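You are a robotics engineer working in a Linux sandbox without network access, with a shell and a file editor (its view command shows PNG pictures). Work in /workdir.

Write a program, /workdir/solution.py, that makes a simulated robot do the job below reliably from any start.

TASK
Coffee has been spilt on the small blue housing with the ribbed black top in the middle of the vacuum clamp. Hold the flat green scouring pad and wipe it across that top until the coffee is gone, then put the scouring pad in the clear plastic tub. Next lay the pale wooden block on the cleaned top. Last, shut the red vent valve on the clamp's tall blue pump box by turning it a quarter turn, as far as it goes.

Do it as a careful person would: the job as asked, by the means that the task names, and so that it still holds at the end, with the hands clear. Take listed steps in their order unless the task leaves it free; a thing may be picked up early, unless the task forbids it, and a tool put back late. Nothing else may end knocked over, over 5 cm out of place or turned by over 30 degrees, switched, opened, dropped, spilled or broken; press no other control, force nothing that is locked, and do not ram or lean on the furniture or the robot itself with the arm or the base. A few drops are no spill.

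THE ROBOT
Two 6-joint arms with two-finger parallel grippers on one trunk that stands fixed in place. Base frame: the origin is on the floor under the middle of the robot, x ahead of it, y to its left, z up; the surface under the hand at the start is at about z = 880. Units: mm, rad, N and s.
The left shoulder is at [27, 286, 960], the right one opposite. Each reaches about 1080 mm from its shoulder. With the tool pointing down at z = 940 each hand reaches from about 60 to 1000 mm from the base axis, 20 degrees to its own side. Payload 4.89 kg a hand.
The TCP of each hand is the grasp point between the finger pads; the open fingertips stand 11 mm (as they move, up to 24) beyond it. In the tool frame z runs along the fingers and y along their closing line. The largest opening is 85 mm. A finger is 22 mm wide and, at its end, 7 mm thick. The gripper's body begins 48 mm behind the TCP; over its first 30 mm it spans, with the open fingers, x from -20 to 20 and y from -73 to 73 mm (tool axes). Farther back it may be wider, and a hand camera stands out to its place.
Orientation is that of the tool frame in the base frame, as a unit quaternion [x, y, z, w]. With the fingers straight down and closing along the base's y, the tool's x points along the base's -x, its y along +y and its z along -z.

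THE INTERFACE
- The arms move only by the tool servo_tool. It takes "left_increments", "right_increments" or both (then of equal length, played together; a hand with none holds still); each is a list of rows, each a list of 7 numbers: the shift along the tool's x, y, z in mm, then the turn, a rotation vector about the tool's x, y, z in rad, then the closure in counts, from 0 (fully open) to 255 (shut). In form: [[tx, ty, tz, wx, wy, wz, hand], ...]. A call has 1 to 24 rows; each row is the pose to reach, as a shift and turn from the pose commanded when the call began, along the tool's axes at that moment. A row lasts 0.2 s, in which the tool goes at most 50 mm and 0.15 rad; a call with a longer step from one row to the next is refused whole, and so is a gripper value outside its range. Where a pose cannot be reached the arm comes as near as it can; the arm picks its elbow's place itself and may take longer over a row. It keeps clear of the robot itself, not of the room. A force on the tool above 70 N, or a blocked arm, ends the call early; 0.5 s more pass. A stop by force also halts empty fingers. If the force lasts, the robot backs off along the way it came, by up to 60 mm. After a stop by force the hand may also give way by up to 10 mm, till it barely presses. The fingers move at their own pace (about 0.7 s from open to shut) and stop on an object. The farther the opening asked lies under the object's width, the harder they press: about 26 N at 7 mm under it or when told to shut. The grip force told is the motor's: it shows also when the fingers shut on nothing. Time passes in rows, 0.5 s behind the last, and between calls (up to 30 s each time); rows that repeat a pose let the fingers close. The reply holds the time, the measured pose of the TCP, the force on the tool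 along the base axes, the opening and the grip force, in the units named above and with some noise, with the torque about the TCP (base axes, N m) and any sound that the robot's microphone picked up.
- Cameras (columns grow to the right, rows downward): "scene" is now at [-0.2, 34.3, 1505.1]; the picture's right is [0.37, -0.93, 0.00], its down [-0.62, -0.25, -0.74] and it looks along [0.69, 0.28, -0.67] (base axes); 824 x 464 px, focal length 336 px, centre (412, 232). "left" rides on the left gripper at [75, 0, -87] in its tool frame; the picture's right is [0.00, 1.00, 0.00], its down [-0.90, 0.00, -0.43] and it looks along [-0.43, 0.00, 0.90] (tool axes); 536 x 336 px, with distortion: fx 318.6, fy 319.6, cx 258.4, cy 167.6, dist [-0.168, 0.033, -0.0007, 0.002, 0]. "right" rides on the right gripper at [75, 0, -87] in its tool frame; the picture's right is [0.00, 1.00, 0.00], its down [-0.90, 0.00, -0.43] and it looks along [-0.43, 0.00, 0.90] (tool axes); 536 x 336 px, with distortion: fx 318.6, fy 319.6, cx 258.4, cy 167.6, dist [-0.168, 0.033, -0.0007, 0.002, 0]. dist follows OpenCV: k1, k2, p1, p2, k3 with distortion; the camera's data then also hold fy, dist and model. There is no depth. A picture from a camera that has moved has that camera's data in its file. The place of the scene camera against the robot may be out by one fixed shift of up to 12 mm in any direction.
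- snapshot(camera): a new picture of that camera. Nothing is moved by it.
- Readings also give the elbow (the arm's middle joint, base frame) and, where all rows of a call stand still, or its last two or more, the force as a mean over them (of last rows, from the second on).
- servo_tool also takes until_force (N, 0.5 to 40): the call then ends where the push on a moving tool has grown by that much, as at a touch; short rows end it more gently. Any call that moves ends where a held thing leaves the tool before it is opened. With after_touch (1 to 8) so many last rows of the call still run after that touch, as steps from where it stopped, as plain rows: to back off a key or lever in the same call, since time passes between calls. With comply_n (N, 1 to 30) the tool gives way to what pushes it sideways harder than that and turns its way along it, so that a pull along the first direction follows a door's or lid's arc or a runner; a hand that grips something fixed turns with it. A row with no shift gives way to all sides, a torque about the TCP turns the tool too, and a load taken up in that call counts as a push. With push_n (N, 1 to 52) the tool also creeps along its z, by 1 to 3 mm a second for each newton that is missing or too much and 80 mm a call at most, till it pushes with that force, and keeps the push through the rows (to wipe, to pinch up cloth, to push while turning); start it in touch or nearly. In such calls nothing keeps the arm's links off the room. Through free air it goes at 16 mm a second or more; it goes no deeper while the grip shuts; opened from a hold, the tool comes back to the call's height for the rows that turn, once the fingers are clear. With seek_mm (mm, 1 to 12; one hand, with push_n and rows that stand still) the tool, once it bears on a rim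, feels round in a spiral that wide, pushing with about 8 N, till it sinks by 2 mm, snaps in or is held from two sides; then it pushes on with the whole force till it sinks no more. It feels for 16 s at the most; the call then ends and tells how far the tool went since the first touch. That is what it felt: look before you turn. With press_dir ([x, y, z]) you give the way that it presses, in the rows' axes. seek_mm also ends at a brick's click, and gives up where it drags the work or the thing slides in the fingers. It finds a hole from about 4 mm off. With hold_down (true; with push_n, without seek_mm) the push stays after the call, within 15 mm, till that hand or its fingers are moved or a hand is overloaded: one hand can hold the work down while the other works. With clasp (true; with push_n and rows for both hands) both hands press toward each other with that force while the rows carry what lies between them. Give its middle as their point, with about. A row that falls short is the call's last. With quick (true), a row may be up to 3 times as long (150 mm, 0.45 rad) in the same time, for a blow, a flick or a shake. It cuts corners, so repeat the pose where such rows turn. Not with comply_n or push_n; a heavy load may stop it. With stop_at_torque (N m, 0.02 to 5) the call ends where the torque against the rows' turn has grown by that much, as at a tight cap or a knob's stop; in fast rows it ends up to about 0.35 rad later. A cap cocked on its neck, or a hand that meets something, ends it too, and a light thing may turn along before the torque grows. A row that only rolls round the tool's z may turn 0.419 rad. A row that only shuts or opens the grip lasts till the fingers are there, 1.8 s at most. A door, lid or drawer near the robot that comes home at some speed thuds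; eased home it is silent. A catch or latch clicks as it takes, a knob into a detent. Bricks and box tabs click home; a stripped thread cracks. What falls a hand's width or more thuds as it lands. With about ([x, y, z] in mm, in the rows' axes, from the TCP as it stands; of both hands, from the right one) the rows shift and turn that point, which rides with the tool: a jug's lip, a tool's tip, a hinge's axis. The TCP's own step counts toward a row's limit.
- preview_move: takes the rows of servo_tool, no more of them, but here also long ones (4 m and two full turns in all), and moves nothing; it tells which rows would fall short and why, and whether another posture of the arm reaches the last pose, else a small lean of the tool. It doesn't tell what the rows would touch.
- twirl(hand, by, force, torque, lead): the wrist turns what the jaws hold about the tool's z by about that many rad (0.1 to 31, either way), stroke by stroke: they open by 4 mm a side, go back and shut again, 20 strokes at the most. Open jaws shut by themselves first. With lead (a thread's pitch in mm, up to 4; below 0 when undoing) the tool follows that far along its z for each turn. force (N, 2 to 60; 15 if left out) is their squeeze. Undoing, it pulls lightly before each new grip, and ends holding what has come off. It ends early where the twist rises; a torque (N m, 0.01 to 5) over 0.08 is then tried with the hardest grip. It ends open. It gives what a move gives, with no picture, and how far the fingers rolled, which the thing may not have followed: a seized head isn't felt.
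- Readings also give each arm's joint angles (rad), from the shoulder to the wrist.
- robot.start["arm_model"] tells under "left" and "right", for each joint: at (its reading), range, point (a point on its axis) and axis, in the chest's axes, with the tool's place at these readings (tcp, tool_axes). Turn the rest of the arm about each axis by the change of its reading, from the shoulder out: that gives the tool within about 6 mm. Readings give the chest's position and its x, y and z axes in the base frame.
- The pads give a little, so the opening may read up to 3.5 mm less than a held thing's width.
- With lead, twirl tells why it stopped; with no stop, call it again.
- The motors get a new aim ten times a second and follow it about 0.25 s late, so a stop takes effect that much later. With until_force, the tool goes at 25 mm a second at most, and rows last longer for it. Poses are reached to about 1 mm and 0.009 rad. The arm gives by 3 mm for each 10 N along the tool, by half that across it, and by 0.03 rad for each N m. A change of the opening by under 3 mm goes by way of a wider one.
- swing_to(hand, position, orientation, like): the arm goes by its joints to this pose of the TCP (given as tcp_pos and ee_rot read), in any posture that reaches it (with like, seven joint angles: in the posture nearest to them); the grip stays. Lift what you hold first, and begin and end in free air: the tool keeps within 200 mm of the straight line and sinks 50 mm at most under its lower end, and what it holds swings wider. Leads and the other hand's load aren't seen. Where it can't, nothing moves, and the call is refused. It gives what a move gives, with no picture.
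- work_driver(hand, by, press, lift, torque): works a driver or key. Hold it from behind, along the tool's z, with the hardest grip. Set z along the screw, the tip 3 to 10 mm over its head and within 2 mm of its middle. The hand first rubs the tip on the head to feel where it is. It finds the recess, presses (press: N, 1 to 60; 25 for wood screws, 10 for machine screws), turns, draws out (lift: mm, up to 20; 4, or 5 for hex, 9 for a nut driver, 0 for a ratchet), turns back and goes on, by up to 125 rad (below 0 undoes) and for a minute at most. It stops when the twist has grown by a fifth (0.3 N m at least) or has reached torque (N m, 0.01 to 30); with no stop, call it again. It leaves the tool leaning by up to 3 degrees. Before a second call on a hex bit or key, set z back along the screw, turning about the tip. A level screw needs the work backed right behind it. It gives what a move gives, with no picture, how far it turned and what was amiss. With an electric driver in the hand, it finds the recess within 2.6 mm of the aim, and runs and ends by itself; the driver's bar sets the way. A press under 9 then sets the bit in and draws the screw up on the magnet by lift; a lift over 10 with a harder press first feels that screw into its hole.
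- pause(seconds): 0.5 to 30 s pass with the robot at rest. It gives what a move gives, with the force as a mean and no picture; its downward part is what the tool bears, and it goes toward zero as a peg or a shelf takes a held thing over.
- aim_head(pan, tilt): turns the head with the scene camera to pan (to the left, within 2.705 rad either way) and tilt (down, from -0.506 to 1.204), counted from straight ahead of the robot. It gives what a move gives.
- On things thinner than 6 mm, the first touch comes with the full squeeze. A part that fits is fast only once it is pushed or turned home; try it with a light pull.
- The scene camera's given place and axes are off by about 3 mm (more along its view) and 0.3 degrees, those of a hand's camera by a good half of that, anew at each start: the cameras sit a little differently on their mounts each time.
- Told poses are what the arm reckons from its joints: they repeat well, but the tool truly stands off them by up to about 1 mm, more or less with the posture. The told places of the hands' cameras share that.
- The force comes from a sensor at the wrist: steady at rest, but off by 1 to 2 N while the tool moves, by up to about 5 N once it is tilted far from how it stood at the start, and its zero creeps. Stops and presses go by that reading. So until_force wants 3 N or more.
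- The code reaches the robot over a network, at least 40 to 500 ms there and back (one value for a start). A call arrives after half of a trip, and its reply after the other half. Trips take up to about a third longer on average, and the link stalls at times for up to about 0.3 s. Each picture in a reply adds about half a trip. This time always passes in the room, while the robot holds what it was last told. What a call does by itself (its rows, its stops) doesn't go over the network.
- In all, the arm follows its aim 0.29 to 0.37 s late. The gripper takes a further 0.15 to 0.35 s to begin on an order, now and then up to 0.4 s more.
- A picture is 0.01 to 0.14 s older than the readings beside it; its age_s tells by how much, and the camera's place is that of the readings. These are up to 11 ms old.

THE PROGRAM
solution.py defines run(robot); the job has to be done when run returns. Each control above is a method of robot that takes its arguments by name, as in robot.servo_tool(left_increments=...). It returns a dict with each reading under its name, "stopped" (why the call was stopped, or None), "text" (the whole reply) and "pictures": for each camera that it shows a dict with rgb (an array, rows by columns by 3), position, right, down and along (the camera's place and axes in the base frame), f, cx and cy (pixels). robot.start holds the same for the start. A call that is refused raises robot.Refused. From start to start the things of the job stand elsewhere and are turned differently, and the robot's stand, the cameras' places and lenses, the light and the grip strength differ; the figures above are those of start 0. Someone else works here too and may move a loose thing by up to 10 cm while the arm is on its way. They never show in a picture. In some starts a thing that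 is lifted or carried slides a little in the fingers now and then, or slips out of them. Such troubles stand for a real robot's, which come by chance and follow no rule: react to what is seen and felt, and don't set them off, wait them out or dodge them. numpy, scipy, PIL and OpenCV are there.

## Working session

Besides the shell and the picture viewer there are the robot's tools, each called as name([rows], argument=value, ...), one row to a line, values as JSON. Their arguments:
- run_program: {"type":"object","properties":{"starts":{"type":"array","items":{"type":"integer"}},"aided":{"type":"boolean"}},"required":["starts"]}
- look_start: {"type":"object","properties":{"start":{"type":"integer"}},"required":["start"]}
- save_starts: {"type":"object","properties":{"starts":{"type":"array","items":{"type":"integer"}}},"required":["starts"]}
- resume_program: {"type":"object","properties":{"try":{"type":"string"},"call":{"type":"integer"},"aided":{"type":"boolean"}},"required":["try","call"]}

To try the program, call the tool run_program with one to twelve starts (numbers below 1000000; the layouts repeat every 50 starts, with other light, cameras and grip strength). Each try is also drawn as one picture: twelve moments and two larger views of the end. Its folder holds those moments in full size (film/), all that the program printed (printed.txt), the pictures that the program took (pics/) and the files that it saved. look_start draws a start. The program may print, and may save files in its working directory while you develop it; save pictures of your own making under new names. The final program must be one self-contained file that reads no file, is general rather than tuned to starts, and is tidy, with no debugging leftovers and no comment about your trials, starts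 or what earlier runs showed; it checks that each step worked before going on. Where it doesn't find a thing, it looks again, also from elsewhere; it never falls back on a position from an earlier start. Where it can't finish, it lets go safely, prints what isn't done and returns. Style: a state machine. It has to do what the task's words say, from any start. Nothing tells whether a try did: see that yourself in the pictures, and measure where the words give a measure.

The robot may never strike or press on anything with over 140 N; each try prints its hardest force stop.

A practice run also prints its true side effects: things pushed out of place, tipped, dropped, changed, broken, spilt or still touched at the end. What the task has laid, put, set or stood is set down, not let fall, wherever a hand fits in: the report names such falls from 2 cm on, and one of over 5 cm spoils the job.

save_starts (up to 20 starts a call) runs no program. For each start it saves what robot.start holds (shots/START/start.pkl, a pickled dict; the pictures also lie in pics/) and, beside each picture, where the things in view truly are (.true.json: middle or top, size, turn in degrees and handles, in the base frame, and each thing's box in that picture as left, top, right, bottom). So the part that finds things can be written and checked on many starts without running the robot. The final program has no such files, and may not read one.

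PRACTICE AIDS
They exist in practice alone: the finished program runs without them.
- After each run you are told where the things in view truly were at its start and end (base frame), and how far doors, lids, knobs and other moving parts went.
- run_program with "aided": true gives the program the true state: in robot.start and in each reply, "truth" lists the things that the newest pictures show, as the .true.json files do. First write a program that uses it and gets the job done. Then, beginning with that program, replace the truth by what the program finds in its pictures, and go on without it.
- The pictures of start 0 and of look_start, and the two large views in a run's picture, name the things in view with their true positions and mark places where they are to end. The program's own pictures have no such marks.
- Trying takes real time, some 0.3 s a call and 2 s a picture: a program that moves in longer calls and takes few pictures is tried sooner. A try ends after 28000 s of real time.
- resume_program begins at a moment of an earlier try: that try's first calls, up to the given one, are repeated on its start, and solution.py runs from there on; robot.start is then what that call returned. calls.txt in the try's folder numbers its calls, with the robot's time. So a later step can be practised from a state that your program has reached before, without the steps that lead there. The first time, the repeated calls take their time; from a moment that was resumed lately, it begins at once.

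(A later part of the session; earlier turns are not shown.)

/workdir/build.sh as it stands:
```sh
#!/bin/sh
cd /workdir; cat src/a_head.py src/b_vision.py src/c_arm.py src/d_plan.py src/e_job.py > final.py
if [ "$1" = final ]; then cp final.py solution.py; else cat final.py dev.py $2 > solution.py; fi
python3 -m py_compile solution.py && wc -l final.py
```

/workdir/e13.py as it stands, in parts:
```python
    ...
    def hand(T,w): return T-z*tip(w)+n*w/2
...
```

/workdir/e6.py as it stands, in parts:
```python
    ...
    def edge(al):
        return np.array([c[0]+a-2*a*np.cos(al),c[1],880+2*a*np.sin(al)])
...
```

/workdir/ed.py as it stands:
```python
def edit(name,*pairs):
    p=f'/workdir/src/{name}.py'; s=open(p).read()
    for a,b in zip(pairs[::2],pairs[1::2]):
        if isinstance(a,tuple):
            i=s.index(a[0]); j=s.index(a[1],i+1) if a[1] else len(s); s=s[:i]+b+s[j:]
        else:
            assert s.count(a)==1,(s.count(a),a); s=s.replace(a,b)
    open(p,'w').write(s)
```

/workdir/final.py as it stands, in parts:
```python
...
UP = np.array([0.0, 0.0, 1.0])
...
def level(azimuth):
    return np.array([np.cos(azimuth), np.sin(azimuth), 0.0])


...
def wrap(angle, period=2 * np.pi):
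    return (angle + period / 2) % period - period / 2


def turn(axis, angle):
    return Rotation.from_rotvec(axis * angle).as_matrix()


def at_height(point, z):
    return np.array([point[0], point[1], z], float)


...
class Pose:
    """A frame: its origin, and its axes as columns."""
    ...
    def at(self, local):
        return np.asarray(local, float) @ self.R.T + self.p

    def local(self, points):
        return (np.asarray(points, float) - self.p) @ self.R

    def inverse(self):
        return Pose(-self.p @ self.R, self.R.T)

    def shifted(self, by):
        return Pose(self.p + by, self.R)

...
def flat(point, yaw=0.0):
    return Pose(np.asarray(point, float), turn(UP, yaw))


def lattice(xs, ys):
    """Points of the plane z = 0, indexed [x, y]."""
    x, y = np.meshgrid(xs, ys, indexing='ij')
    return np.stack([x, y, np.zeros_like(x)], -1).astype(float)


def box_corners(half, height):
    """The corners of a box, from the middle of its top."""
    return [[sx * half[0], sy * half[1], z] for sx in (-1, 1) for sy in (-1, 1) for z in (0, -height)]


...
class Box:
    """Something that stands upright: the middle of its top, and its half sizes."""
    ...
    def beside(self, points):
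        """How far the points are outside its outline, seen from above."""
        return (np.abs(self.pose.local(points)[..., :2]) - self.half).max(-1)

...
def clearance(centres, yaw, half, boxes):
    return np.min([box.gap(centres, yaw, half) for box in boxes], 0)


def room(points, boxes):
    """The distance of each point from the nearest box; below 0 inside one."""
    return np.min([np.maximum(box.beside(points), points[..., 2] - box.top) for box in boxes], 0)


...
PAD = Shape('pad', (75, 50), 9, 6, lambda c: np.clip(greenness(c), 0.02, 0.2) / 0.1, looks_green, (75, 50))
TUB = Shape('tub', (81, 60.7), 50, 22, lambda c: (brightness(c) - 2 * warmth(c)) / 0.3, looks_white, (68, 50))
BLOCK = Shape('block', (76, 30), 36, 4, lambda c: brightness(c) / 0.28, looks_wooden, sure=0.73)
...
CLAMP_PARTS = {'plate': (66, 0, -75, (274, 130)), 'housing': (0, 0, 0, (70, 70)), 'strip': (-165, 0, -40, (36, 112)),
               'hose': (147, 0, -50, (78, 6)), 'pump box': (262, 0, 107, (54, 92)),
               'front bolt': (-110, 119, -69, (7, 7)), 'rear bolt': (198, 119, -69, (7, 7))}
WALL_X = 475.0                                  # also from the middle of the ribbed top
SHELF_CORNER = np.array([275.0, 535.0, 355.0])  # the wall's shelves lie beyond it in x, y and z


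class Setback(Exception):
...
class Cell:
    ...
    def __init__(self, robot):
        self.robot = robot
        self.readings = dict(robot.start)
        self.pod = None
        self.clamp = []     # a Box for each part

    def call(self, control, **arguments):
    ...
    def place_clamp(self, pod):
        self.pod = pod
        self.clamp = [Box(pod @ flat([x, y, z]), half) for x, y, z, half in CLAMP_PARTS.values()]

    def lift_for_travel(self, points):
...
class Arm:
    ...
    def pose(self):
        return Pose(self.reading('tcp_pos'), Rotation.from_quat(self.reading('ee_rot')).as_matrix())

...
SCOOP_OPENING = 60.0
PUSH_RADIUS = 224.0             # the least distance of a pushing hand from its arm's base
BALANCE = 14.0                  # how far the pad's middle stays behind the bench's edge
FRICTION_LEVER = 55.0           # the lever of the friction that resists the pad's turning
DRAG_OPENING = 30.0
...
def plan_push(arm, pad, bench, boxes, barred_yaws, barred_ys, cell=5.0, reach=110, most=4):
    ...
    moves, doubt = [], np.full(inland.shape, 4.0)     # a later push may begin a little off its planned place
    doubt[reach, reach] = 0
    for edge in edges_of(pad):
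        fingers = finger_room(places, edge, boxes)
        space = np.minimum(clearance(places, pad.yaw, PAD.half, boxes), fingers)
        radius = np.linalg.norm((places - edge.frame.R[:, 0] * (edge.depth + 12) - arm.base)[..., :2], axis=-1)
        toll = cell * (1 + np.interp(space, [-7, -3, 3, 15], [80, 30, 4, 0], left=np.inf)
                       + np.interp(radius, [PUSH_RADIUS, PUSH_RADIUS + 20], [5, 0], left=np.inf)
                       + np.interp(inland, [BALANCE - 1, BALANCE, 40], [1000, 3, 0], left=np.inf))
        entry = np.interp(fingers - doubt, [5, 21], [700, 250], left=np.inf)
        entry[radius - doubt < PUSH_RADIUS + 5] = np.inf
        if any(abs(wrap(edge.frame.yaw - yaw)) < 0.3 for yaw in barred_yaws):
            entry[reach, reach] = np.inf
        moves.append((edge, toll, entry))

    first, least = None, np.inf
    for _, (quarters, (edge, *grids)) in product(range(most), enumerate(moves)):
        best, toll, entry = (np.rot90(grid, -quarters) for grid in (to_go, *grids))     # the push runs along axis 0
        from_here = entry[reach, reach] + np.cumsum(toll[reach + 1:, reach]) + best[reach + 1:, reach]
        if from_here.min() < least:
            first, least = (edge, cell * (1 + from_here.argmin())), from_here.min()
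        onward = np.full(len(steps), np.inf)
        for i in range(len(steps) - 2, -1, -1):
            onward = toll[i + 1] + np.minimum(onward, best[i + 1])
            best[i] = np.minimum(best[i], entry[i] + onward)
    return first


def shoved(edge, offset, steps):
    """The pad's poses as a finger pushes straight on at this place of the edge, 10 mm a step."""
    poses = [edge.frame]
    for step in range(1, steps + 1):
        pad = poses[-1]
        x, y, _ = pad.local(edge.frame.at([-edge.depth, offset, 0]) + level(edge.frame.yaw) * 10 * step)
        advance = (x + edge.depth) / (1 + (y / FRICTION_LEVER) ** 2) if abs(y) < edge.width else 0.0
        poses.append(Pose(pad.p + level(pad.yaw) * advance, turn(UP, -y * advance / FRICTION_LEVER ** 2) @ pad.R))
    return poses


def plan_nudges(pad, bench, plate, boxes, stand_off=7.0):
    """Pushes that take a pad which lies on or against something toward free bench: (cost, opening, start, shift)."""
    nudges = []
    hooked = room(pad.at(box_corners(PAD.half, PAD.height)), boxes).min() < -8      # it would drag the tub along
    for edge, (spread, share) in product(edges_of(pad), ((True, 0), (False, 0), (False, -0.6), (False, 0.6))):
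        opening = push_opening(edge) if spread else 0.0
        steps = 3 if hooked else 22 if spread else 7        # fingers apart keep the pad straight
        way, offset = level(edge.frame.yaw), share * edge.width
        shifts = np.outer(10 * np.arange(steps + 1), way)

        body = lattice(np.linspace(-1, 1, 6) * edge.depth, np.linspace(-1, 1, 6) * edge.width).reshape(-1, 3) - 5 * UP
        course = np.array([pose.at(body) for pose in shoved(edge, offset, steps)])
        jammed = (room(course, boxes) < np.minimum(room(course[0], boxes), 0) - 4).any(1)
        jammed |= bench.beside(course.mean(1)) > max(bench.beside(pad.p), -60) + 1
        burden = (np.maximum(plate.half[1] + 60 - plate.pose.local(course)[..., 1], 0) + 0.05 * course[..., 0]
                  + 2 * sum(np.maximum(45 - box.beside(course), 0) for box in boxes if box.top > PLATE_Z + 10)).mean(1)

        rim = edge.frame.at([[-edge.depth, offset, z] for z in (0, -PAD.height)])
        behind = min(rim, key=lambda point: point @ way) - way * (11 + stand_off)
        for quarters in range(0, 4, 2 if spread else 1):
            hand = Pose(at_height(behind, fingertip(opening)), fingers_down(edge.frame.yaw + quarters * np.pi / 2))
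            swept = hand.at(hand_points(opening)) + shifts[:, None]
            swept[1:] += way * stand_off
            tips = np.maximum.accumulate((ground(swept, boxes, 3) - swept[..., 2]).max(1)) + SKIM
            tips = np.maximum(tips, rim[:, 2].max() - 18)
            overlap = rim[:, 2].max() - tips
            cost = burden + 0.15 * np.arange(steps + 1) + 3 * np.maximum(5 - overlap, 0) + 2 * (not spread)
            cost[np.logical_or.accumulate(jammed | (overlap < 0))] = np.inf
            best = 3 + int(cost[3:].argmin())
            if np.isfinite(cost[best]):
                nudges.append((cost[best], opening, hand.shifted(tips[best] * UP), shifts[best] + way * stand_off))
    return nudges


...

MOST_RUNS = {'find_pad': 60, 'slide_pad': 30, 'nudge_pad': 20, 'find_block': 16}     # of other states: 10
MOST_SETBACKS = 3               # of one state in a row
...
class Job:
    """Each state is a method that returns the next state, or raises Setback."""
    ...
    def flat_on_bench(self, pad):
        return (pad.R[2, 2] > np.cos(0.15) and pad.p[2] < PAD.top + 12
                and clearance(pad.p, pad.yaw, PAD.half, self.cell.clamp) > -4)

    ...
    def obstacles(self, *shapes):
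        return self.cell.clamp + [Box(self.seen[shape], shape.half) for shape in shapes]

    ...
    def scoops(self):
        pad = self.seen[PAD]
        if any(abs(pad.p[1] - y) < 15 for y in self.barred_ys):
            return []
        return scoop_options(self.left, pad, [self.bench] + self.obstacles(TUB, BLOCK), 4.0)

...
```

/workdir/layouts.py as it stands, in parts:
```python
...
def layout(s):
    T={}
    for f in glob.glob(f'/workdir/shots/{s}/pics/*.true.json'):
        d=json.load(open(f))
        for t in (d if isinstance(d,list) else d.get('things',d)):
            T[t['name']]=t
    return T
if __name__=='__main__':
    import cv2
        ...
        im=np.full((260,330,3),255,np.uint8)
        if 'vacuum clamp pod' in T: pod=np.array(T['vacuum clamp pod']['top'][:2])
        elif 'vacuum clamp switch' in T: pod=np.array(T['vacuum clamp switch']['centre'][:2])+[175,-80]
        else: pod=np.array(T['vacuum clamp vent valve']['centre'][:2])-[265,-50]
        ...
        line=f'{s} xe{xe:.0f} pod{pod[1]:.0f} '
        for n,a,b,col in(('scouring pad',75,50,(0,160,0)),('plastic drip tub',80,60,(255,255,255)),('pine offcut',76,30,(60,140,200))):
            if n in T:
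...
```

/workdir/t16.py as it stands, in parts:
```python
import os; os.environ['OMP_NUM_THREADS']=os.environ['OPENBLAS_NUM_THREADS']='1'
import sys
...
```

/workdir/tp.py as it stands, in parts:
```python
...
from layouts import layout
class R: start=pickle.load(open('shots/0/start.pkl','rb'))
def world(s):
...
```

```bash
cd /workdir && python3 - <<'EOF'
from ed import edit
edit('c_arm',
'''SHELF_CORNER = np.array([275.0, 535.0, 355.0])  # the wall's shelves lie beyond it in x, y and z
''',
'''SHELF_CORNER = np.array([275.0, 535.0, 355.0])  # the wall's shelves lie beyond it in x, y and z
FITTINGS = {'wall': (WALL_X + 100, 0, 1000, (100, 1500)), 'tray': (325, 620, -40, (125, 185))}
''',
'''        self.clamp = []     # a Box for each part
''',
'''        self.clamp, self.fittings = [], []      # a Box for each part
''',
'''        self.clamp = [Box(pod @ flat([x, y, z]), half) for x, y, z, half in CLAMP_PARTS.values()]
''',
'''        self.clamp, self.fittings = ([Box(pod @ flat([x, y, z]), half) for x, y, z, half in parts.values()]
                                     for parts in (CLAMP_PARTS, FITTINGS))
''')
edit('e_job',"return self.cell.clamp + [Box(","return self.cell.clamp + self.cell.fittings + [Box(")
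edit('d_plan',
"PUSH_RADIUS = 224.0             # the least distance of a pushing hand from its arm's base\n",
"PUSH_RADIUS = 224.0             # the least distance of a pushing hand from its arm's base\nPUSH_REACH = 780.0              # and the greatest\n",
'''                       + np.interp(inland, [BALANCE''',
'''                       + np.interp(radius, [PUSH_REACH - 100, PUSH_REACH], [0, 5], right=np.inf)
                       + np.interp(inland, [BALANCE''',
('def shoved(edge, offset, steps):','def plan_nudges('),
'''def shoved(edge, offset, steps, body, boxes):
    """The pad's poses as a finger pushes straight on at this place of the edge, 10 mm a step, till it jams."""
    poses, way = [edge.frame], flat(np.zeros(3), edge.frame.yaw)
    least_room = np.minimum(room(edge.frame.at(body), boxes), 0) - 4
    dodges = way.at([[0, aside, 0] for aside in (0, -2, 2, -4, 4, -6, 6)])      # what it grazes turns it aside
    for step in range(1, steps + 1):
        pad = poses[-1]
        x, y, _ = pad.local(edge.frame.at([-edge.depth, offset, 0]) + way.at([10 * step, 0, 0]))
        advance = max(x + edge.depth, 0) / (1 + (y / FRICTION_LEVER) ** 2) if abs(y) < edge.width else 0.0
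        pad = Pose(pad.p + level(pad.yaw) * advance, turn(UP, -y * advance / FRICTION_LEVER ** 2) @ pad.R)
        free = (room(pad.at(body) + dodges[:, None], boxes) >= least_room).all(1)
        if not free.any():
            break
        poses.append(pad.shifted(dodges[free][0]))
    return poses


''',
('        steps = 3 if hooked else','        burden = ('),
'''        most = 3 if hooked else 22 if spread else 7         # fingers apart keep the pad straight
        way, offset = level(edge.frame.yaw), share * edge.width
        body = lattice(np.linspace(-1, 1, 6) * edge.depth, np.linspace(-1, 1, 6) * edge.width).reshape(-1, 3) - 5 * UP
        course = np.array([pose.at(body) for pose in shoved(edge, offset, most, body, boxes)])
        if len(course) <= 3:
            continue
        steps = np.arange(len(course))
        shifts = np.outer(10 * steps, way)
        too_far = bench.beside(course.mean(1)) > max(bench.beside(pad.p), -60) + 1
''',
"0.15 * np.arange(steps + 1)","0.15 * steps","accumulate(jammed | (overlap < 0))","accumulate(too_far | (overlap < 0))")
EOF
./build.sh dev; cat > tp2.py <<'EOF'
import time,sys,pickle,os
os.environ['OMP_NUM_THREADS']='1'; os.environ['OPENBLAS_NUM_THREADS']='1'
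exec(open('final.py').read().replace('hand.shifted(tips[best] * UP), shifts[best] + way * stand_off))','tag(hand.shifted(tips[best] * UP), shoved(edge, offset, most, body, boxes)[best]@edge.frame.inverse()@pad), shifts[best] + way * stand_off))').replace('    return first\n','    global LEAST; LEAST=least\n    return first\n'))
def tag(p,q): p.result=q; return p
from layouts import layout
class R: start=pickle.load(open('shots/0/start.pkl','rb'))
class Did(Exception): pass
Arm.can_follow=lambda s,p: True
Job.park=lambda s,a: None
def tv(s,goal,opening=None): raise Did(goal,sys._getframe(1).f_locals)
Arm.travel=tv
def settle(job,p,yaw,was_on):
    pod=job.cell.pod; q=flat(at_height(p,889),yaw); ys=pod.local(q.at(box_corners(PAD.half,9)))[:,1]; y=ys.mean()
    if y<128: return flat(at_height(p,899),yaw),True
    if ys.min()<127 and was_on:
        t=np.arctan2(10,ys.max()-130); return Pose(at_height(p,889+(ys.max()-y)*np.tan(t)),turn(np.eye(3)[0],-t)@q.R),True
    return q.shifted([0,max(130-ys.min(),0)*(clearance(q.p,yaw,PAD.half,job.cell.clamp)<0),0]),False
def one(s):
    T=layout(s%40); rng=np.random.default_rng(s)
    pod=np.array(T['vacuum clamp pod']['top'][:2]) if 'vacuum clamp pod' in T else np.array(T['vacuum clamp switch']['centre'][:2])+[175,-80]
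    job=Job(R); job.cell.place_clamp(flat(at_height(pod,965))); xe=pod[0]-230; job.bench=Box(flat([xe+500,0,880]),(500,1500))
    g=lambda n,sh: flat(at_height(T[n]['centre'],sh.top),np.radians(T[n]['yaw']))
    job.seen={TUB:g('plastic drip tub',TUB),BLOCK:g('pine offcut',BLOCK)}; pad,on=g('scouring pad',PAD),False
    while s>=40:
        p=pod+[rng.normal(-10,30),rng.uniform(120,230)]; yaw=rng.integers(2)*np.pi/2+rng.normal(0,0.25 if s%2 else 0.04)
        if clearance(at_height(p,0),yaw,PAD.half,[b for b in job.obstacles(TUB,BLOCK) if b.top>900])>0: pad,on=settle(job,p,yaw,True); break
    sh=lambda: '(%.0f,%.0f,%.0f)'%(*(pad.p[:2]-pod),np.degrees(wrap(pad.yaw,np.pi)))
    line=f'{s} pod{pod.astype(int)} '+sh(); ok=False
    for k in range(14):
        job.seen[PAD]=pad
        if job.scoops(): ok=True; break
        st=job.slide_pad if job.flat_on_bench(pad) else job.nudge_pad
        try:
            while st.__name__!='find_block': st=st()
            spots=job.cell.pod.at(lattice(np.arange(-50, 301, 25), np.arange(220, 341, 20)).reshape(-1, 3))
            job.seen[BLOCK]=flat(at_height(spots[clearance(spots,0.0,(0,0),job.obstacles(TUB,BLOCK,PAD)).argmax()],916)); line+=' ASIDE'; continue
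        except Did as d:
            goal,L=d.args; n=st.__name__[0].upper(); job.barred_yaws.clear()
            q=goal.result if n=='N' else pad.shifted(L['shift']*0.7) if n=='D' else pad.shifted(L['edge'].frame.R[:,0]*L['length'])
            pad,on=settle(job,q.p+rng.normal(0,1.5,3),q.yaw+rng.normal(0,0.01),on); line+=f' {n}'+(f'{LEAST:.0f}' if n=='S' else '')+sh()
        except Setback as e: line+=' !'+str(e)[:25]; break
    return ok,k,line
if __name__=='__main__':
    import multiprocessing as mp
    with mp.Pool() as P: X=P.map(one,eval(sys.argv[1]),2)
    pickle.dump(X,open('tp2.pkl','wb'))
    print('ok',sum(x[0] for x in X),'of',len(X),'moves',np.bincount([x[1] for x in X if x[0]]))
    for x in [x for x in X if not x[0]][:14]: print(x[2][:230])
EOF
time python3 tp2.py "range(160)"
```

```text
1654 final.py
Still running in the background as job /tmp/bash_jobs.1000/c38926267e5c (pid 11362).
```

```bash
cd /workdir; cat /tmp/bash_jobs.1000/c38926267e5c/stdout | tail -60; cat /tmp/bash_jobs.1000/c38926267e5c/rc; cat /tmp/bash_jobs.1000/c38926267e5c/stderr | tail; wc -l src/*
```

```text
1654 final.py
  130 src/a_head.py
  308 src/b_vision.py
  290 src/c_arm.py
  268 src/d_plan.py
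  658 src/e_job.py
 1654 totalcat: /tmp/bash_jobs.1000/c38926267e5c/rc: No such file or directory
```

```bash
cd /workdir; cat src/a_head.py src/d_plan.py; cat tp2.py
```

```text
"""Wipe the vacuum clamp's top, put the pad in the tub, lay the block on the top, shut the vent valve.

The pad is too wide and too flat to be taken from above, so the left hand slides it until it
overhangs the bench's front edge and takes it there. Lengths are in mm, in the base frame.
"""
from collections import Counter
from contextlib import suppress
from dataclasses import dataclass, replace
from itertools import product
from typing import Callable

import cv2
import numpy as np
from scipy import ndimage, optimize
from scipy.spatial.transform import Rotation

BENCH_Z = 880.0
PLATE_Z = BENCH_Z + 10      # the top of the clamp's base plate
UP = np.array([0.0, 0.0, 1.0])


# ---------------------------------------------------------------- geometry

def unit(v):
    return v / np.linalg.norm(v)


def level(azimuth):
    return np.array([np.cos(azimuth), np.sin(azimuth), 0.0])


def azimuth_of(v):
    return float(np.arctan2(v[1], v[0]))


def wrap(angle, period=2 * np.pi):
    return (angle + period / 2) % period - period / 2


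def turn(axis, angle):
    return Rotation.from_rotvec(axis * angle).as_matrix()


def at_height(point, z):
    return np.array([point[0], point[1], z], float)


def is_among(point, places, within):
    return any(np.linalg.norm(point - place) < within for place in places)


@dataclass
class Pose:
    """A frame: its origin, and its axes as columns."""
    p: np.ndarray
    R: np.ndarray

    def __matmul__(self, other):
        return Pose(self.at(other.p), self.R @ other.R)

    def at(self, local):
        return np.asarray(local, float) @ self.R.T + self.p

    def local(self, points):
        return (np.asarray(points, float) - self.p) @ self.R

    def inverse(self):
        return Pose(-self.p @ self.R, self.R.T)

    def shifted(self, by):
        return Pose(self.p + by, self.R)

    def spun(self, angle):
        return Pose(self.p, self.R @ turn(UP, angle))

    @property
    def yaw(self):
        return azimuth_of(self.R[:, 0])


def flat(point, yaw=0.0):
    return Pose(np.asarray(point, float), turn(UP, yaw))


def lattice(xs, ys):
    """Points of the plane z = 0, indexed [x, y]."""
    x, y = np.meshgrid(xs, ys, indexing='ij')
    return np.stack([x, y, np.zeros_like(x)], -1).astype(float)


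def box_corners(half, height):
    """The corners of a box, from the middle of its top."""
    return [[sx * half[0], sy * half[1], z] for sx in (-1, 1) for sy in (-1, 1) for z in (0, -height)]


@dataclass
class Box:
    """Something that stands upright: the middle of its top, and its half sizes."""
    pose: Pose
    half: tuple

    @property
    def top(self):
        return self.pose.p[2]

    def beside(self, points):
        """How far the points are outside its outline, seen from above."""
        return (np.abs(self.pose.local(points)[..., :2]) - self.half).max(-1)

    def gap(self, centres, yaw, half):
        """Its distance from rectangles at these centres; below 0 where they overlap."""
        own, other = self.pose.R[:2, :2], turn(UP, yaw)[:2, :2]
        axes = np.hstack([own, other])
        reach = np.abs(axes.T @ own) @ self.half + np.abs(axes.T @ other) @ half
        return (np.abs((centres - self.pose.p)[..., :2] @ axes) - reach).max(-1)


def clearance(centres, yaw, half, boxes):
    return np.min([box.gap(centres, yaw, half) for box in boxes], 0)


def room(points, boxes):
    """The distance of each point from the nearest box; below 0 inside one."""
    return np.min([np.maximum(box.beside(points), points[..., 2] - box.top) for box in boxes], 0)


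def ground(points, boxes, margin=0.0):
    """The height of what stands under each point, or within the margin of it."""
    return np.max([np.where(box.beside(points) < margin, box.top, BENCH_Z) for box in boxes], 0)


# ---------------------------------------------------------------- planning for the pad

SCOOP_BITE = 26.0               # how far the lower finger reaches under the pad to lift it
FULL_BITE = 46.0                # how far the fingers reach over the pad to work with it
SCOOP = np.radians(35)          # the fingers' slant when they take the pad
SCOOP_OPENING = 60.0
PUSH_RADIUS = 224.0             # the least distance of a pushing hand from its arm's base
PUSH_REACH = 780.0              # and the greatest
BALANCE = 14.0                  # how far the pad's middle stays behind the bench's edge
FRICTION_LEVER = 55.0           # the lever of the friction that resists the pad's turning
DRAG_OPENING = 30.0
SKIM = 2.0                      # the height of pushing fingertips over the ground


@dataclass
class Edge:
    """The pad as seen from one of its edges: `frame` has x from that edge across the pad."""
    frame: Pose
    depth: float    # half size across
    width: float    # half size along the edge

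    @property
    def is_end(self):
        return self.depth > self.width

    @property
    def lift(self):
        """How far the pad has to be hinged up here till the slanted hand lines up with it."""
        return max(SCOOP + np.arcsin(self.frame.R[2, 0]), 0.0)

    def near_edge(self, raised, offset=0.0):
        """A point of the edge's underside, with the pad hinged up about its far edge."""
        span = 2 * self.depth
        return self.frame.at([self.depth - span * np.cos(raised), offset, span * np.sin(raised) - PAD.height])

    def hinged(self, raised):
        R = self.frame.R @ turn(np.eye(3)[1], raised)
        return Pose(self.near_edge(raised) + R @ [self.depth, 0, PAD.height], R)

    def scoop_pose(self, offset, raised, opening):
        """The slanted hand with its lower finger under the edge."""
        along, across, normal = self.hinged(self.lift).R.T
        p = self.near_edge(raised, offset) + along * (SCOOP_BITE - fingertip(opening)) + normal * opening / 2
        return Pose(p, np.column_stack([across, normal, along]))

    def scoop_entry(self, offset):
        """Poses before and under the overhanging edge."""
        under = self.scoop_pose(offset, 0.0, SCOOP_OPENING).shifted(-8 * self.frame.R[:, 2])
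        return [under.shifted(-40 * self.frame.R[:, 0]), under]


def edges_of(pad):
    return [Edge(pad.spun(k * np.pi / 2), PAD.half[k % 2], PAD.half[1 - k % 2]) for k in range(4)]


def scoop_options(arm, pad, boxes, margin):
    """(cost, edge, offset along it) for each edge that has room for a finger under it."""
    options, hand = [], hand_points(SCOOP_OPENING)
    offsets = np.array(sorted(range(-30, 31, 3), key=abs), float)
    for edge in edges_of(pad):
        if edge.lift > SCOOP + 0.15 or abs(edge.frame.R[2, 1]) > 0.3:
            continue
        swept = np.vstack([pose.at(hand) for pose in edge.scoop_entry(0)])
        free = room(swept + offsets[:, None, None] * edge.frame.R[:, 1], boxes).min(1) > margin
        if free.any():
            offset = offsets[free][0]
            options.append((max(map(arm.strain, edge.scoop_entry(offset))) + abs(offset) / 40, edge, offset))
    return sorted((option for option in options if np.isfinite(option[0])), key=lambda option: option[0])


def push_opening(edge):
    return min(2 * edge.width - 32, 78.0)


def push_poses(edge, stand_off):
    """The two ways in which both fingertips can stand beside this edge."""
    p = at_height(edge.frame.at([-edge.depth - 11 - stand_off, 0, 0]), BENCH_Z + SKIM + fingertip(push_opening(edge)))
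    return [Pose(p, fingers_down(edge.frame.yaw + flip)) for flip in (0.0, np.pi)]


def finger_room(centres, edge, boxes):
    """How far the pushing fingers, which spread upward, stay from other things with the pad at these centres."""
    fingers = centres - edge.frame.R[:, 0] * (edge.depth + 12)
    return np.min([box.gap(fingers, edge.frame.yaw, (12, finger_spread(push_opening(edge), box.top - BENCH_Z - SKIM)))
                   for box in boxes], 0)


def plan_push(arm, pad, bench, boxes, barred_yaws, barred_ys, cell=5.0, reach=110, most=4):
    """The first of a few pushes along the pad's axes that bring it to where it can be taken: (edge, length), or None.

    The cost of reaching such a place is worked backward over a grid of pad places, one push at a time.
    """
    steps = cell * np.arange(-reach, reach + 1)
    places = pad.at(lattice(steps, steps))
    inland = -bench.beside(places)

    to_go = np.full(inland.shape, np.inf)
    for index in map(tuple, np.argwhere((inland >= BALANCE) & (inland < BALANCE + 20))):
        place = places[index]
        if -100 < place[1] < arm.base[1] - 30 and all(abs(place[1] - y) > 25 for y in barred_ys):
            options = scoop_options(arm, Pose(place, pad.R), [bench] + boxes, 8.0)
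            under_shoulder = max(300 - np.hypot(*(place - arm.base)[:2]), 0)
            to_go[index] = 500 * options[0][0] - 3 * inland[index] + 5 * under_shoulder if options else np.inf

    moves, doubt = [], np.full(inland.shape, 4.0)     # a later push may begin a little off its planned place
    doubt[reach, reach] = 0
    for edge in edges_of(pad):
        fingers = finger_room(places, edge, boxes)
        space = np.minimum(clearance(places, pad.yaw, PAD.half, boxes), fingers)
        radius = np.linalg.norm((places - edge.frame.R[:, 0] * (edge.depth + 12) - arm.base)[..., :2], axis=-1)
        toll = cell * (1 + np.interp(space, [-7, -3, 3, 15], [80, 30, 4, 0], left=np.inf)
                       + np.interp(radius, [PUSH_RADIUS, PUSH_RADIUS + 20], [5, 0], left=np.inf)
                       + np.interp(radius, [PUSH_REACH - 100, PUSH_REACH], [0, 5], right=np.inf)
                       + np.interp(inland, [BALANCE - 1, BALANCE, 40], [1000, 3, 0], left=np.inf))
        entry = np.interp(fingers - doubt, [5, 21], [700, 250], left=np.inf)
        entry[radius - doubt < PUSH_RADIUS + 5] = np.inf
        if any(abs(wrap(edge.frame.yaw - yaw)) < 0.3 for yaw in barred_yaws):
            entry[reach, reach] = np.inf
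        moves.append((edge, toll, entry))

    first, least = None, np.inf
    for _, (quarters, (edge, *grids)) in product(range(most), enumerate(moves)):
        best, toll, entry = (np.rot90(grid, -quarters) for grid in (to_go, *grids))     # the push runs along axis 0
        from_here = entry[reach, reach] + np.cumsum(toll[reach + 1:, reach]) + best[reach + 1:, reach]
        if from_here.min() < least:
            first, least = (edge, cell * (1 + from_here.argmin())), from_here.min()
        onward = np.full(len(steps), np.inf)
        for i in range(len(steps) - 2, -1, -1):
            onward = toll[i + 1] + np.minimum(onward, best[i + 1])
            best[i] = np.minimum(best[i], entry[i] + onward)
    return first


def shoved(edge, offset, steps, body, boxes):
    """The pad's poses as a finger pushes straight on at this place of the edge, 10 mm a step, till it jams."""
    poses, way = [edge.frame], flat(np.zeros(3), edge.frame.yaw)
    least_room = np.minimum(room(edge.frame.at(body), boxes), 0) - 4
    dodges = way.at([[0, aside, 0] for aside in (0, -2, 2, -4, 4, -6, 6)])      # what it grazes turns it aside
    for step in range(1, steps + 1):
        pad = poses[-1]
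        x, y, _ = pad.local(edge.frame.at([-edge.depth, offset, 0]) + way.at([10 * step, 0, 0]))
        advance = max(x + edge.depth, 0) / (1 + (y / FRICTION_LEVER) ** 2) if abs(y) < edge.width else 0.0
        pad = Pose(pad.p + level(pad.yaw) * advance, turn(UP, -y * advance / FRICTION_LEVER ** 2) @ pad.R)
        free = (room(pad.at(body) + dodges[:, None], boxes) >= least_room).all(1)
        if not free.any():
            break
        poses.append(pad.shifted(dodges[free][0]))
    return poses


def plan_nudges(pad, bench, plate, boxes, stand_off=7.0):
    """Pushes that take a pad which lies on or against something toward free bench: (cost, opening, start, shift)."""
    nudges = []
    hooked = room(pad.at(box_corners(PAD.half, PAD.height)), boxes).min() < -8      # it would drag the tub along
    for edge, (spread, share) in product(edges_of(pad), ((True, 0), (False, 0), (False, -0.6), (False, 0.6))):
        opening = push_opening(edge) if spread else 0.0
        most = 3 if hooked else 22 if spread else 7         # fingers apart keep the pad straight
        way, offset = level(edge.frame.yaw), share * edge.width
        body = lattice(np.linspace(-1, 1, 6) * edge.depth, np.linspace(-1, 1, 6) * edge.width).reshape(-1, 3) - 5 * UP
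        course = np.array([pose.at(body) for pose in shoved(edge, offset, most, body, boxes)])
        if len(course) <= 3:
            continue
        steps = np.arange(len(course))
        shifts = np.outer(10 * steps, way)
        too_far = bench.beside(course.mean(1)) > max(bench.beside(pad.p), -60) + 1
        burden = (np.maximum(plate.half[1] + 60 - plate.pose.local(course)[..., 1], 0) + 0.05 * course[..., 0]
                  + 2 * sum(np.maximum(45 - box.beside(course), 0) for box in boxes if box.top > PLATE_Z + 10)).mean(1)

        rim = edge.frame.at([[-edge.depth, offset, z] for z in (0, -PAD.height)])
        behind = min(rim, key=lambda point: point @ way) - way * (11 + stand_off)
        for quarters in range(0, 4, 2 if spread else 1):
            hand = Pose(at_height(behind, fingertip(opening)), fingers_down(edge.frame.yaw + quarters * np.pi / 2))
            swept = hand.at(hand_points(opening)) + shifts[:, None]
            swept[1:] += way * stand_off
            tips = np.maximum.accumulate((ground(swept, boxes, 3) - swept[..., 2]).max(1)) + SKIM
            tips = np.maximum(tips, rim[:, 2].max() - 18)
            overlap = rim[:, 2].max() - tips
            cost = burden + 0.15 * steps + 3 * np.maximum(5 - overlap, 0) + 2 * (not spread)
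            cost[np.logical_or.accumulate(too_far | (overlap < 0))] = np.inf
            best = 3 + int(cost[3:].argmin())
            if np.isfinite(cost[best]):
                nudges.append((cost[best], opening, hand.shifted(tips[best] * UP), shifts[best] + way * stand_off))
    return nudges


def plan_drags(pad, plate, boxes):
    """Ways to draw the pad toward the plate's rim with the fingertips on its top: (start, shift).

    It follows the fingers only while they press it on the smooth plate, not on the bench.
    """
    drags, hand = [], hand_points(DRAG_OPENING)
    spots = pad.at(lattice(np.arange(-60, 61, 6), np.arange(-42, 43, 6)).reshape(-1, 3))
    for spot, flip in product(spots[np.abs((spots - pad.p) @ plate.pose.R[:, 0]) < 9], (-np.pi / 2, np.pi / 2)):
        start = Pose(spot + fingertip(DRAG_OPENING) * UP, fingers_down(plate.pose.yaw + flip))
        length = plate.half[1] + 3 - plate.pose.local(spot)[1]
        if length > 8 and pad.R[2, 2] > 0.7 and room(start.at(hand), boxes).min() > 3:
            drags.append((start, plate.pose.R[:, 1] * length))
    return drags


def leaning_in(tub):
    """The pad is longer than the tub's floor: it lies with one end on the floor and the other on the rim."""
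    R = tub.R @ turn(np.eye(3)[1], np.radians(21))
    foot = tub.at([52, 0, 4 - TUB.height])
    return Pose(foot + R @ [-PAD.half[0], 0, PAD.height], R)


def ways_into(tub, held):
    """(cost, the held edge at rest, the slant over that, the hand's poses) for each way of putting the pad in.

    The pad goes in along its own plane, so it doesn't matter how far it stands out of the fingers.
    """
    slants, short = ((24, 36, 48), 0) if held.is_end else ((50, 62, 74), 5)
    ways = []
    for end, (rank, slant) in product((0, np.pi), enumerate(np.radians(slants))):
        for edge in edges_of(leaning_in(tub.spun(end))):
            if edge.is_end == held.is_end and edge.frame.R[2, 0] < 0.1:     # not by the end that goes to the floor
                rest = replace(edge, frame=edge.frame @ flat([-short, 0, 0]))
                goal = rest.hinged(slant) @ held.frame.inverse()
                before = goal.shifted(-50 * goal.R[:, 2])
                ways.append((1.5 * rank - goal.p[2] / 60, rest, slant, [before.shifted(65 * UP), before, goal]))
    return ways


def lies_in(pad, tub):
    x, y, z = tub.local(pad.at(-PAD.height / 2 * UP))
    return abs(x) < 45 and abs(y) < 30 and -38 < z < -4


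# ---------------------------------------------------------------- planning for the block

BLOCK_OPENING = 75.0


def block_grips(block, boxes, margin=0.0):
    """(cost, the hand's pose) for each grip across the block that leaves the open hand this much room."""
    grips, hand = [], hand_points(BLOCK_OPENING)
    for yaw, lean, shift, depth in product((0, np.pi), (0, -0.3, 0.3), (0, -20, 20, -45, 45), (10, 4)):
        grip = block @ Pose(np.array([shift, 0, -depth]), fingers_down(yaw, lean))
        space = room(grip.at(hand), boxes).min()
        if space > margin:
            grips.append((abs(shift) / 30 - depth / 30 + abs(lean) + max(4 - space, 0) / 3, grip))
    return grips


def plan_block_pushes(block, lying, bench, boxes, stand_off=6.0):
    """Pushes with shut fingers that move the block toward more room: (cost, start, shift)."""
    pushes, tall = [], [box for box in boxes if box.top > block.p[2] - 30]
    body, flanks = (block.at(lattice(np.linspace(-1, 1, 7) * x, (-y, 0, y)).reshape(-1, 3) - z * UP)
                    for x, y, z in ((*lying.half, lying.height - 2), (45, 50, 0)))
    shifts = 10 * np.arange(12)[:, None, None]
    for quarters, share, roll in product(range(4), (0, -0.75, 0.75), range(4)):
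        side, depth, width = block.spun(quarters * np.pi / 2), lying.half[quarters % 2], lying.half[1 - quarters % 2]
        way, finger = side.R[:, 0], 7 if roll % 2 else 11
        start = side @ Pose(np.array([-depth - finger - stand_off, share * width, fingertip(0) - lying.height / 2]),
                            fingers_down(roll * np.pi / 2))
        hand_room = room(start.at(SHUT_HAND) + way * shifts, boxes).min(1)
        jammed = (room(body + way * shifts, boxes) < np.minimum(room(body, boxes), 0) - 3).any(1)
        jammed |= (hand_room < 2) | (bench.beside(body + way * shifts).max(1) > 0)
        crowding = sum(np.maximum(10 - box.beside(flanks + way * shifts), 0).mean(1) for box in tall)
        cost = crowding + 0.01 * shifts.ravel() + abs(share) + np.maximum(8 - np.minimum.accumulate(hand_room), 0) / 8
        cost[np.logical_or.accumulate(jammed)] = np.inf
        best = 3 + int(cost[3:5 if share else None].argmin())
        if np.isfinite(cost[best]):
            pushes.append((cost[best], start, way * (10 * best + stand_off)))
    return pushes

import time,sys,pickle,os
os.environ['OMP_NUM_THREADS']='1'; os.environ['OPENBLAS_NUM_THREADS']='1'
exec(open('final.py').read().replace('hand.shifted(tips[best] * UP), shifts[best] + way * stand_off))','tag(hand.shifted(tips[best] * UP), shoved(edge, offset, most, body, boxes)[best]@edge.frame.inverse()@pad), shifts[best] + way * stand_off))').replace('    return first\n','    global LEAST; LEAST=least\n    return first\n'))
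def tag(p,q): p.result=q; return p
from layouts import layout
class R: start=pickle.load(open('shots/0/start.pkl','rb'))
class Did(Exception): pass
Arm.can_follow=lambda s,p: True
Job.park=lambda s,a: None
def tv(s,goal,opening=None): raise Did(goal,sys._getframe(1).f_locals)
Arm.travel=tv
def settle(job,p,yaw,was_on):
    pod=job.cell.pod; q=flat(at_height(p,889),yaw); ys=pod.local(q.at(box_corners(PAD.half,9)))[:,1]; y=ys.mean()
    if y<128: return flat(at_height(p,899),yaw),True
    if ys.min()<127 and was_on:
        t=np.arctan2(10,ys.max()-130); return Pose(at_height(p,889+(ys.max()-y)*np.tan(t)),turn(np.eye(3)[0],-t)@q.R),True
    return q.shifted([0,max(130-ys.min(),0)*(clearance(q.p,yaw,PAD.half,job.cell.clamp)<0),0]),False
def one(s):
    T=layout(s%40); rng=np.random.default_rng(s)
    pod=np.array(T['vacuum clamp pod']['top'][:2]) if 'vacuum clamp pod' in T else np.array(T['vacuum clamp switch']['centre'][:2])+[175,-80]
    job=Job(R); job.cell.place_clamp(flat(at_height(pod,965))); xe=pod[0]-230; job.bench=Box(flat([xe+500,0,880]),(500,1500))
    g=lambda n,sh: flat(at_height(T[n]['centre'],sh.top),np.radians(T[n]['yaw']))
    job.seen={TUB:g('plastic drip tub',TUB),BLOCK:g('pine offcut',BLOCK)}; pad,on=g('scouring pad',PAD),False
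    while s>=40:
        p=pod+[rng.normal(-10,30),rng.uniform(120,230)]; yaw=rng.integers(2)*np.pi/2+rng.normal(0,0.25 if s%2 else 0.04)
        if clearance(at_height(p,0),yaw,PAD.half,[b for b in job.obstacles(TUB,BLOCK) if b.top>900])>0: pad,on=settle(job,p,yaw,True); break
    sh=lambda: '(%.0f,%.0f,%.0f)'%(*(pad.p[:2]-pod),np.degrees(wrap(pad.yaw,np.pi)))
    line=f'{s} pod{pod.astype(int)} '+sh(); ok=False
    for k in range(14):
        job.seen[PAD]=pad
        if job.scoops(): ok=True; break
        st=job.slide_pad if job.flat_on_bench(pad) else job.nudge_pad
        try:
            while st.__name__!='find_block': st=st()
            spots=job.cell.pod.at(lattice(np.arange(-50, 301, 25), np.arange(220, 341, 20)).reshape(-1, 3))
            job.seen[BLOCK]=flat(at_height(spots[clearance(spots,0.0,(0,0),job.obstacles(TUB,BLOCK,PAD)).argmax()],916)); line+=' ASIDE'; continue
        except Did as d:
            goal,L=d.args; n=st.__name__[0].upper(); job.barred_yaws.clear()
            q=goal.result if n=='N' else pad.shifted(L['shift']*0.7) if n=='D' else pad.shifted(L['edge'].frame.R[:,0]*L['length'])
            pad,on=settle(job,q.p+rng.normal(0,1.5,3),q.yaw+rng.normal(0,0.01),on); line+=f' {n}'+(f'{LEAST:.0f}' if n=='S' else '')+sh()
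        except Setback as e: line+=' !'+str(e)[:25]; break
    return ok,k,line
if __name__=='__main__':
    import multiprocessing as mp
    with mp.Pool() as P: X=P.map(one,eval(sys.argv[1]),2)
    pickle.dump(X,open('tp2.pkl','wb'))
    print('ok',sum(x[0] for x in X),'of',len(X),'moves',np.bincount([x[1] for x in X if x[0]]))
    for x in [x for x in X if not x[0]][:14]: print(x[2][:230])
```

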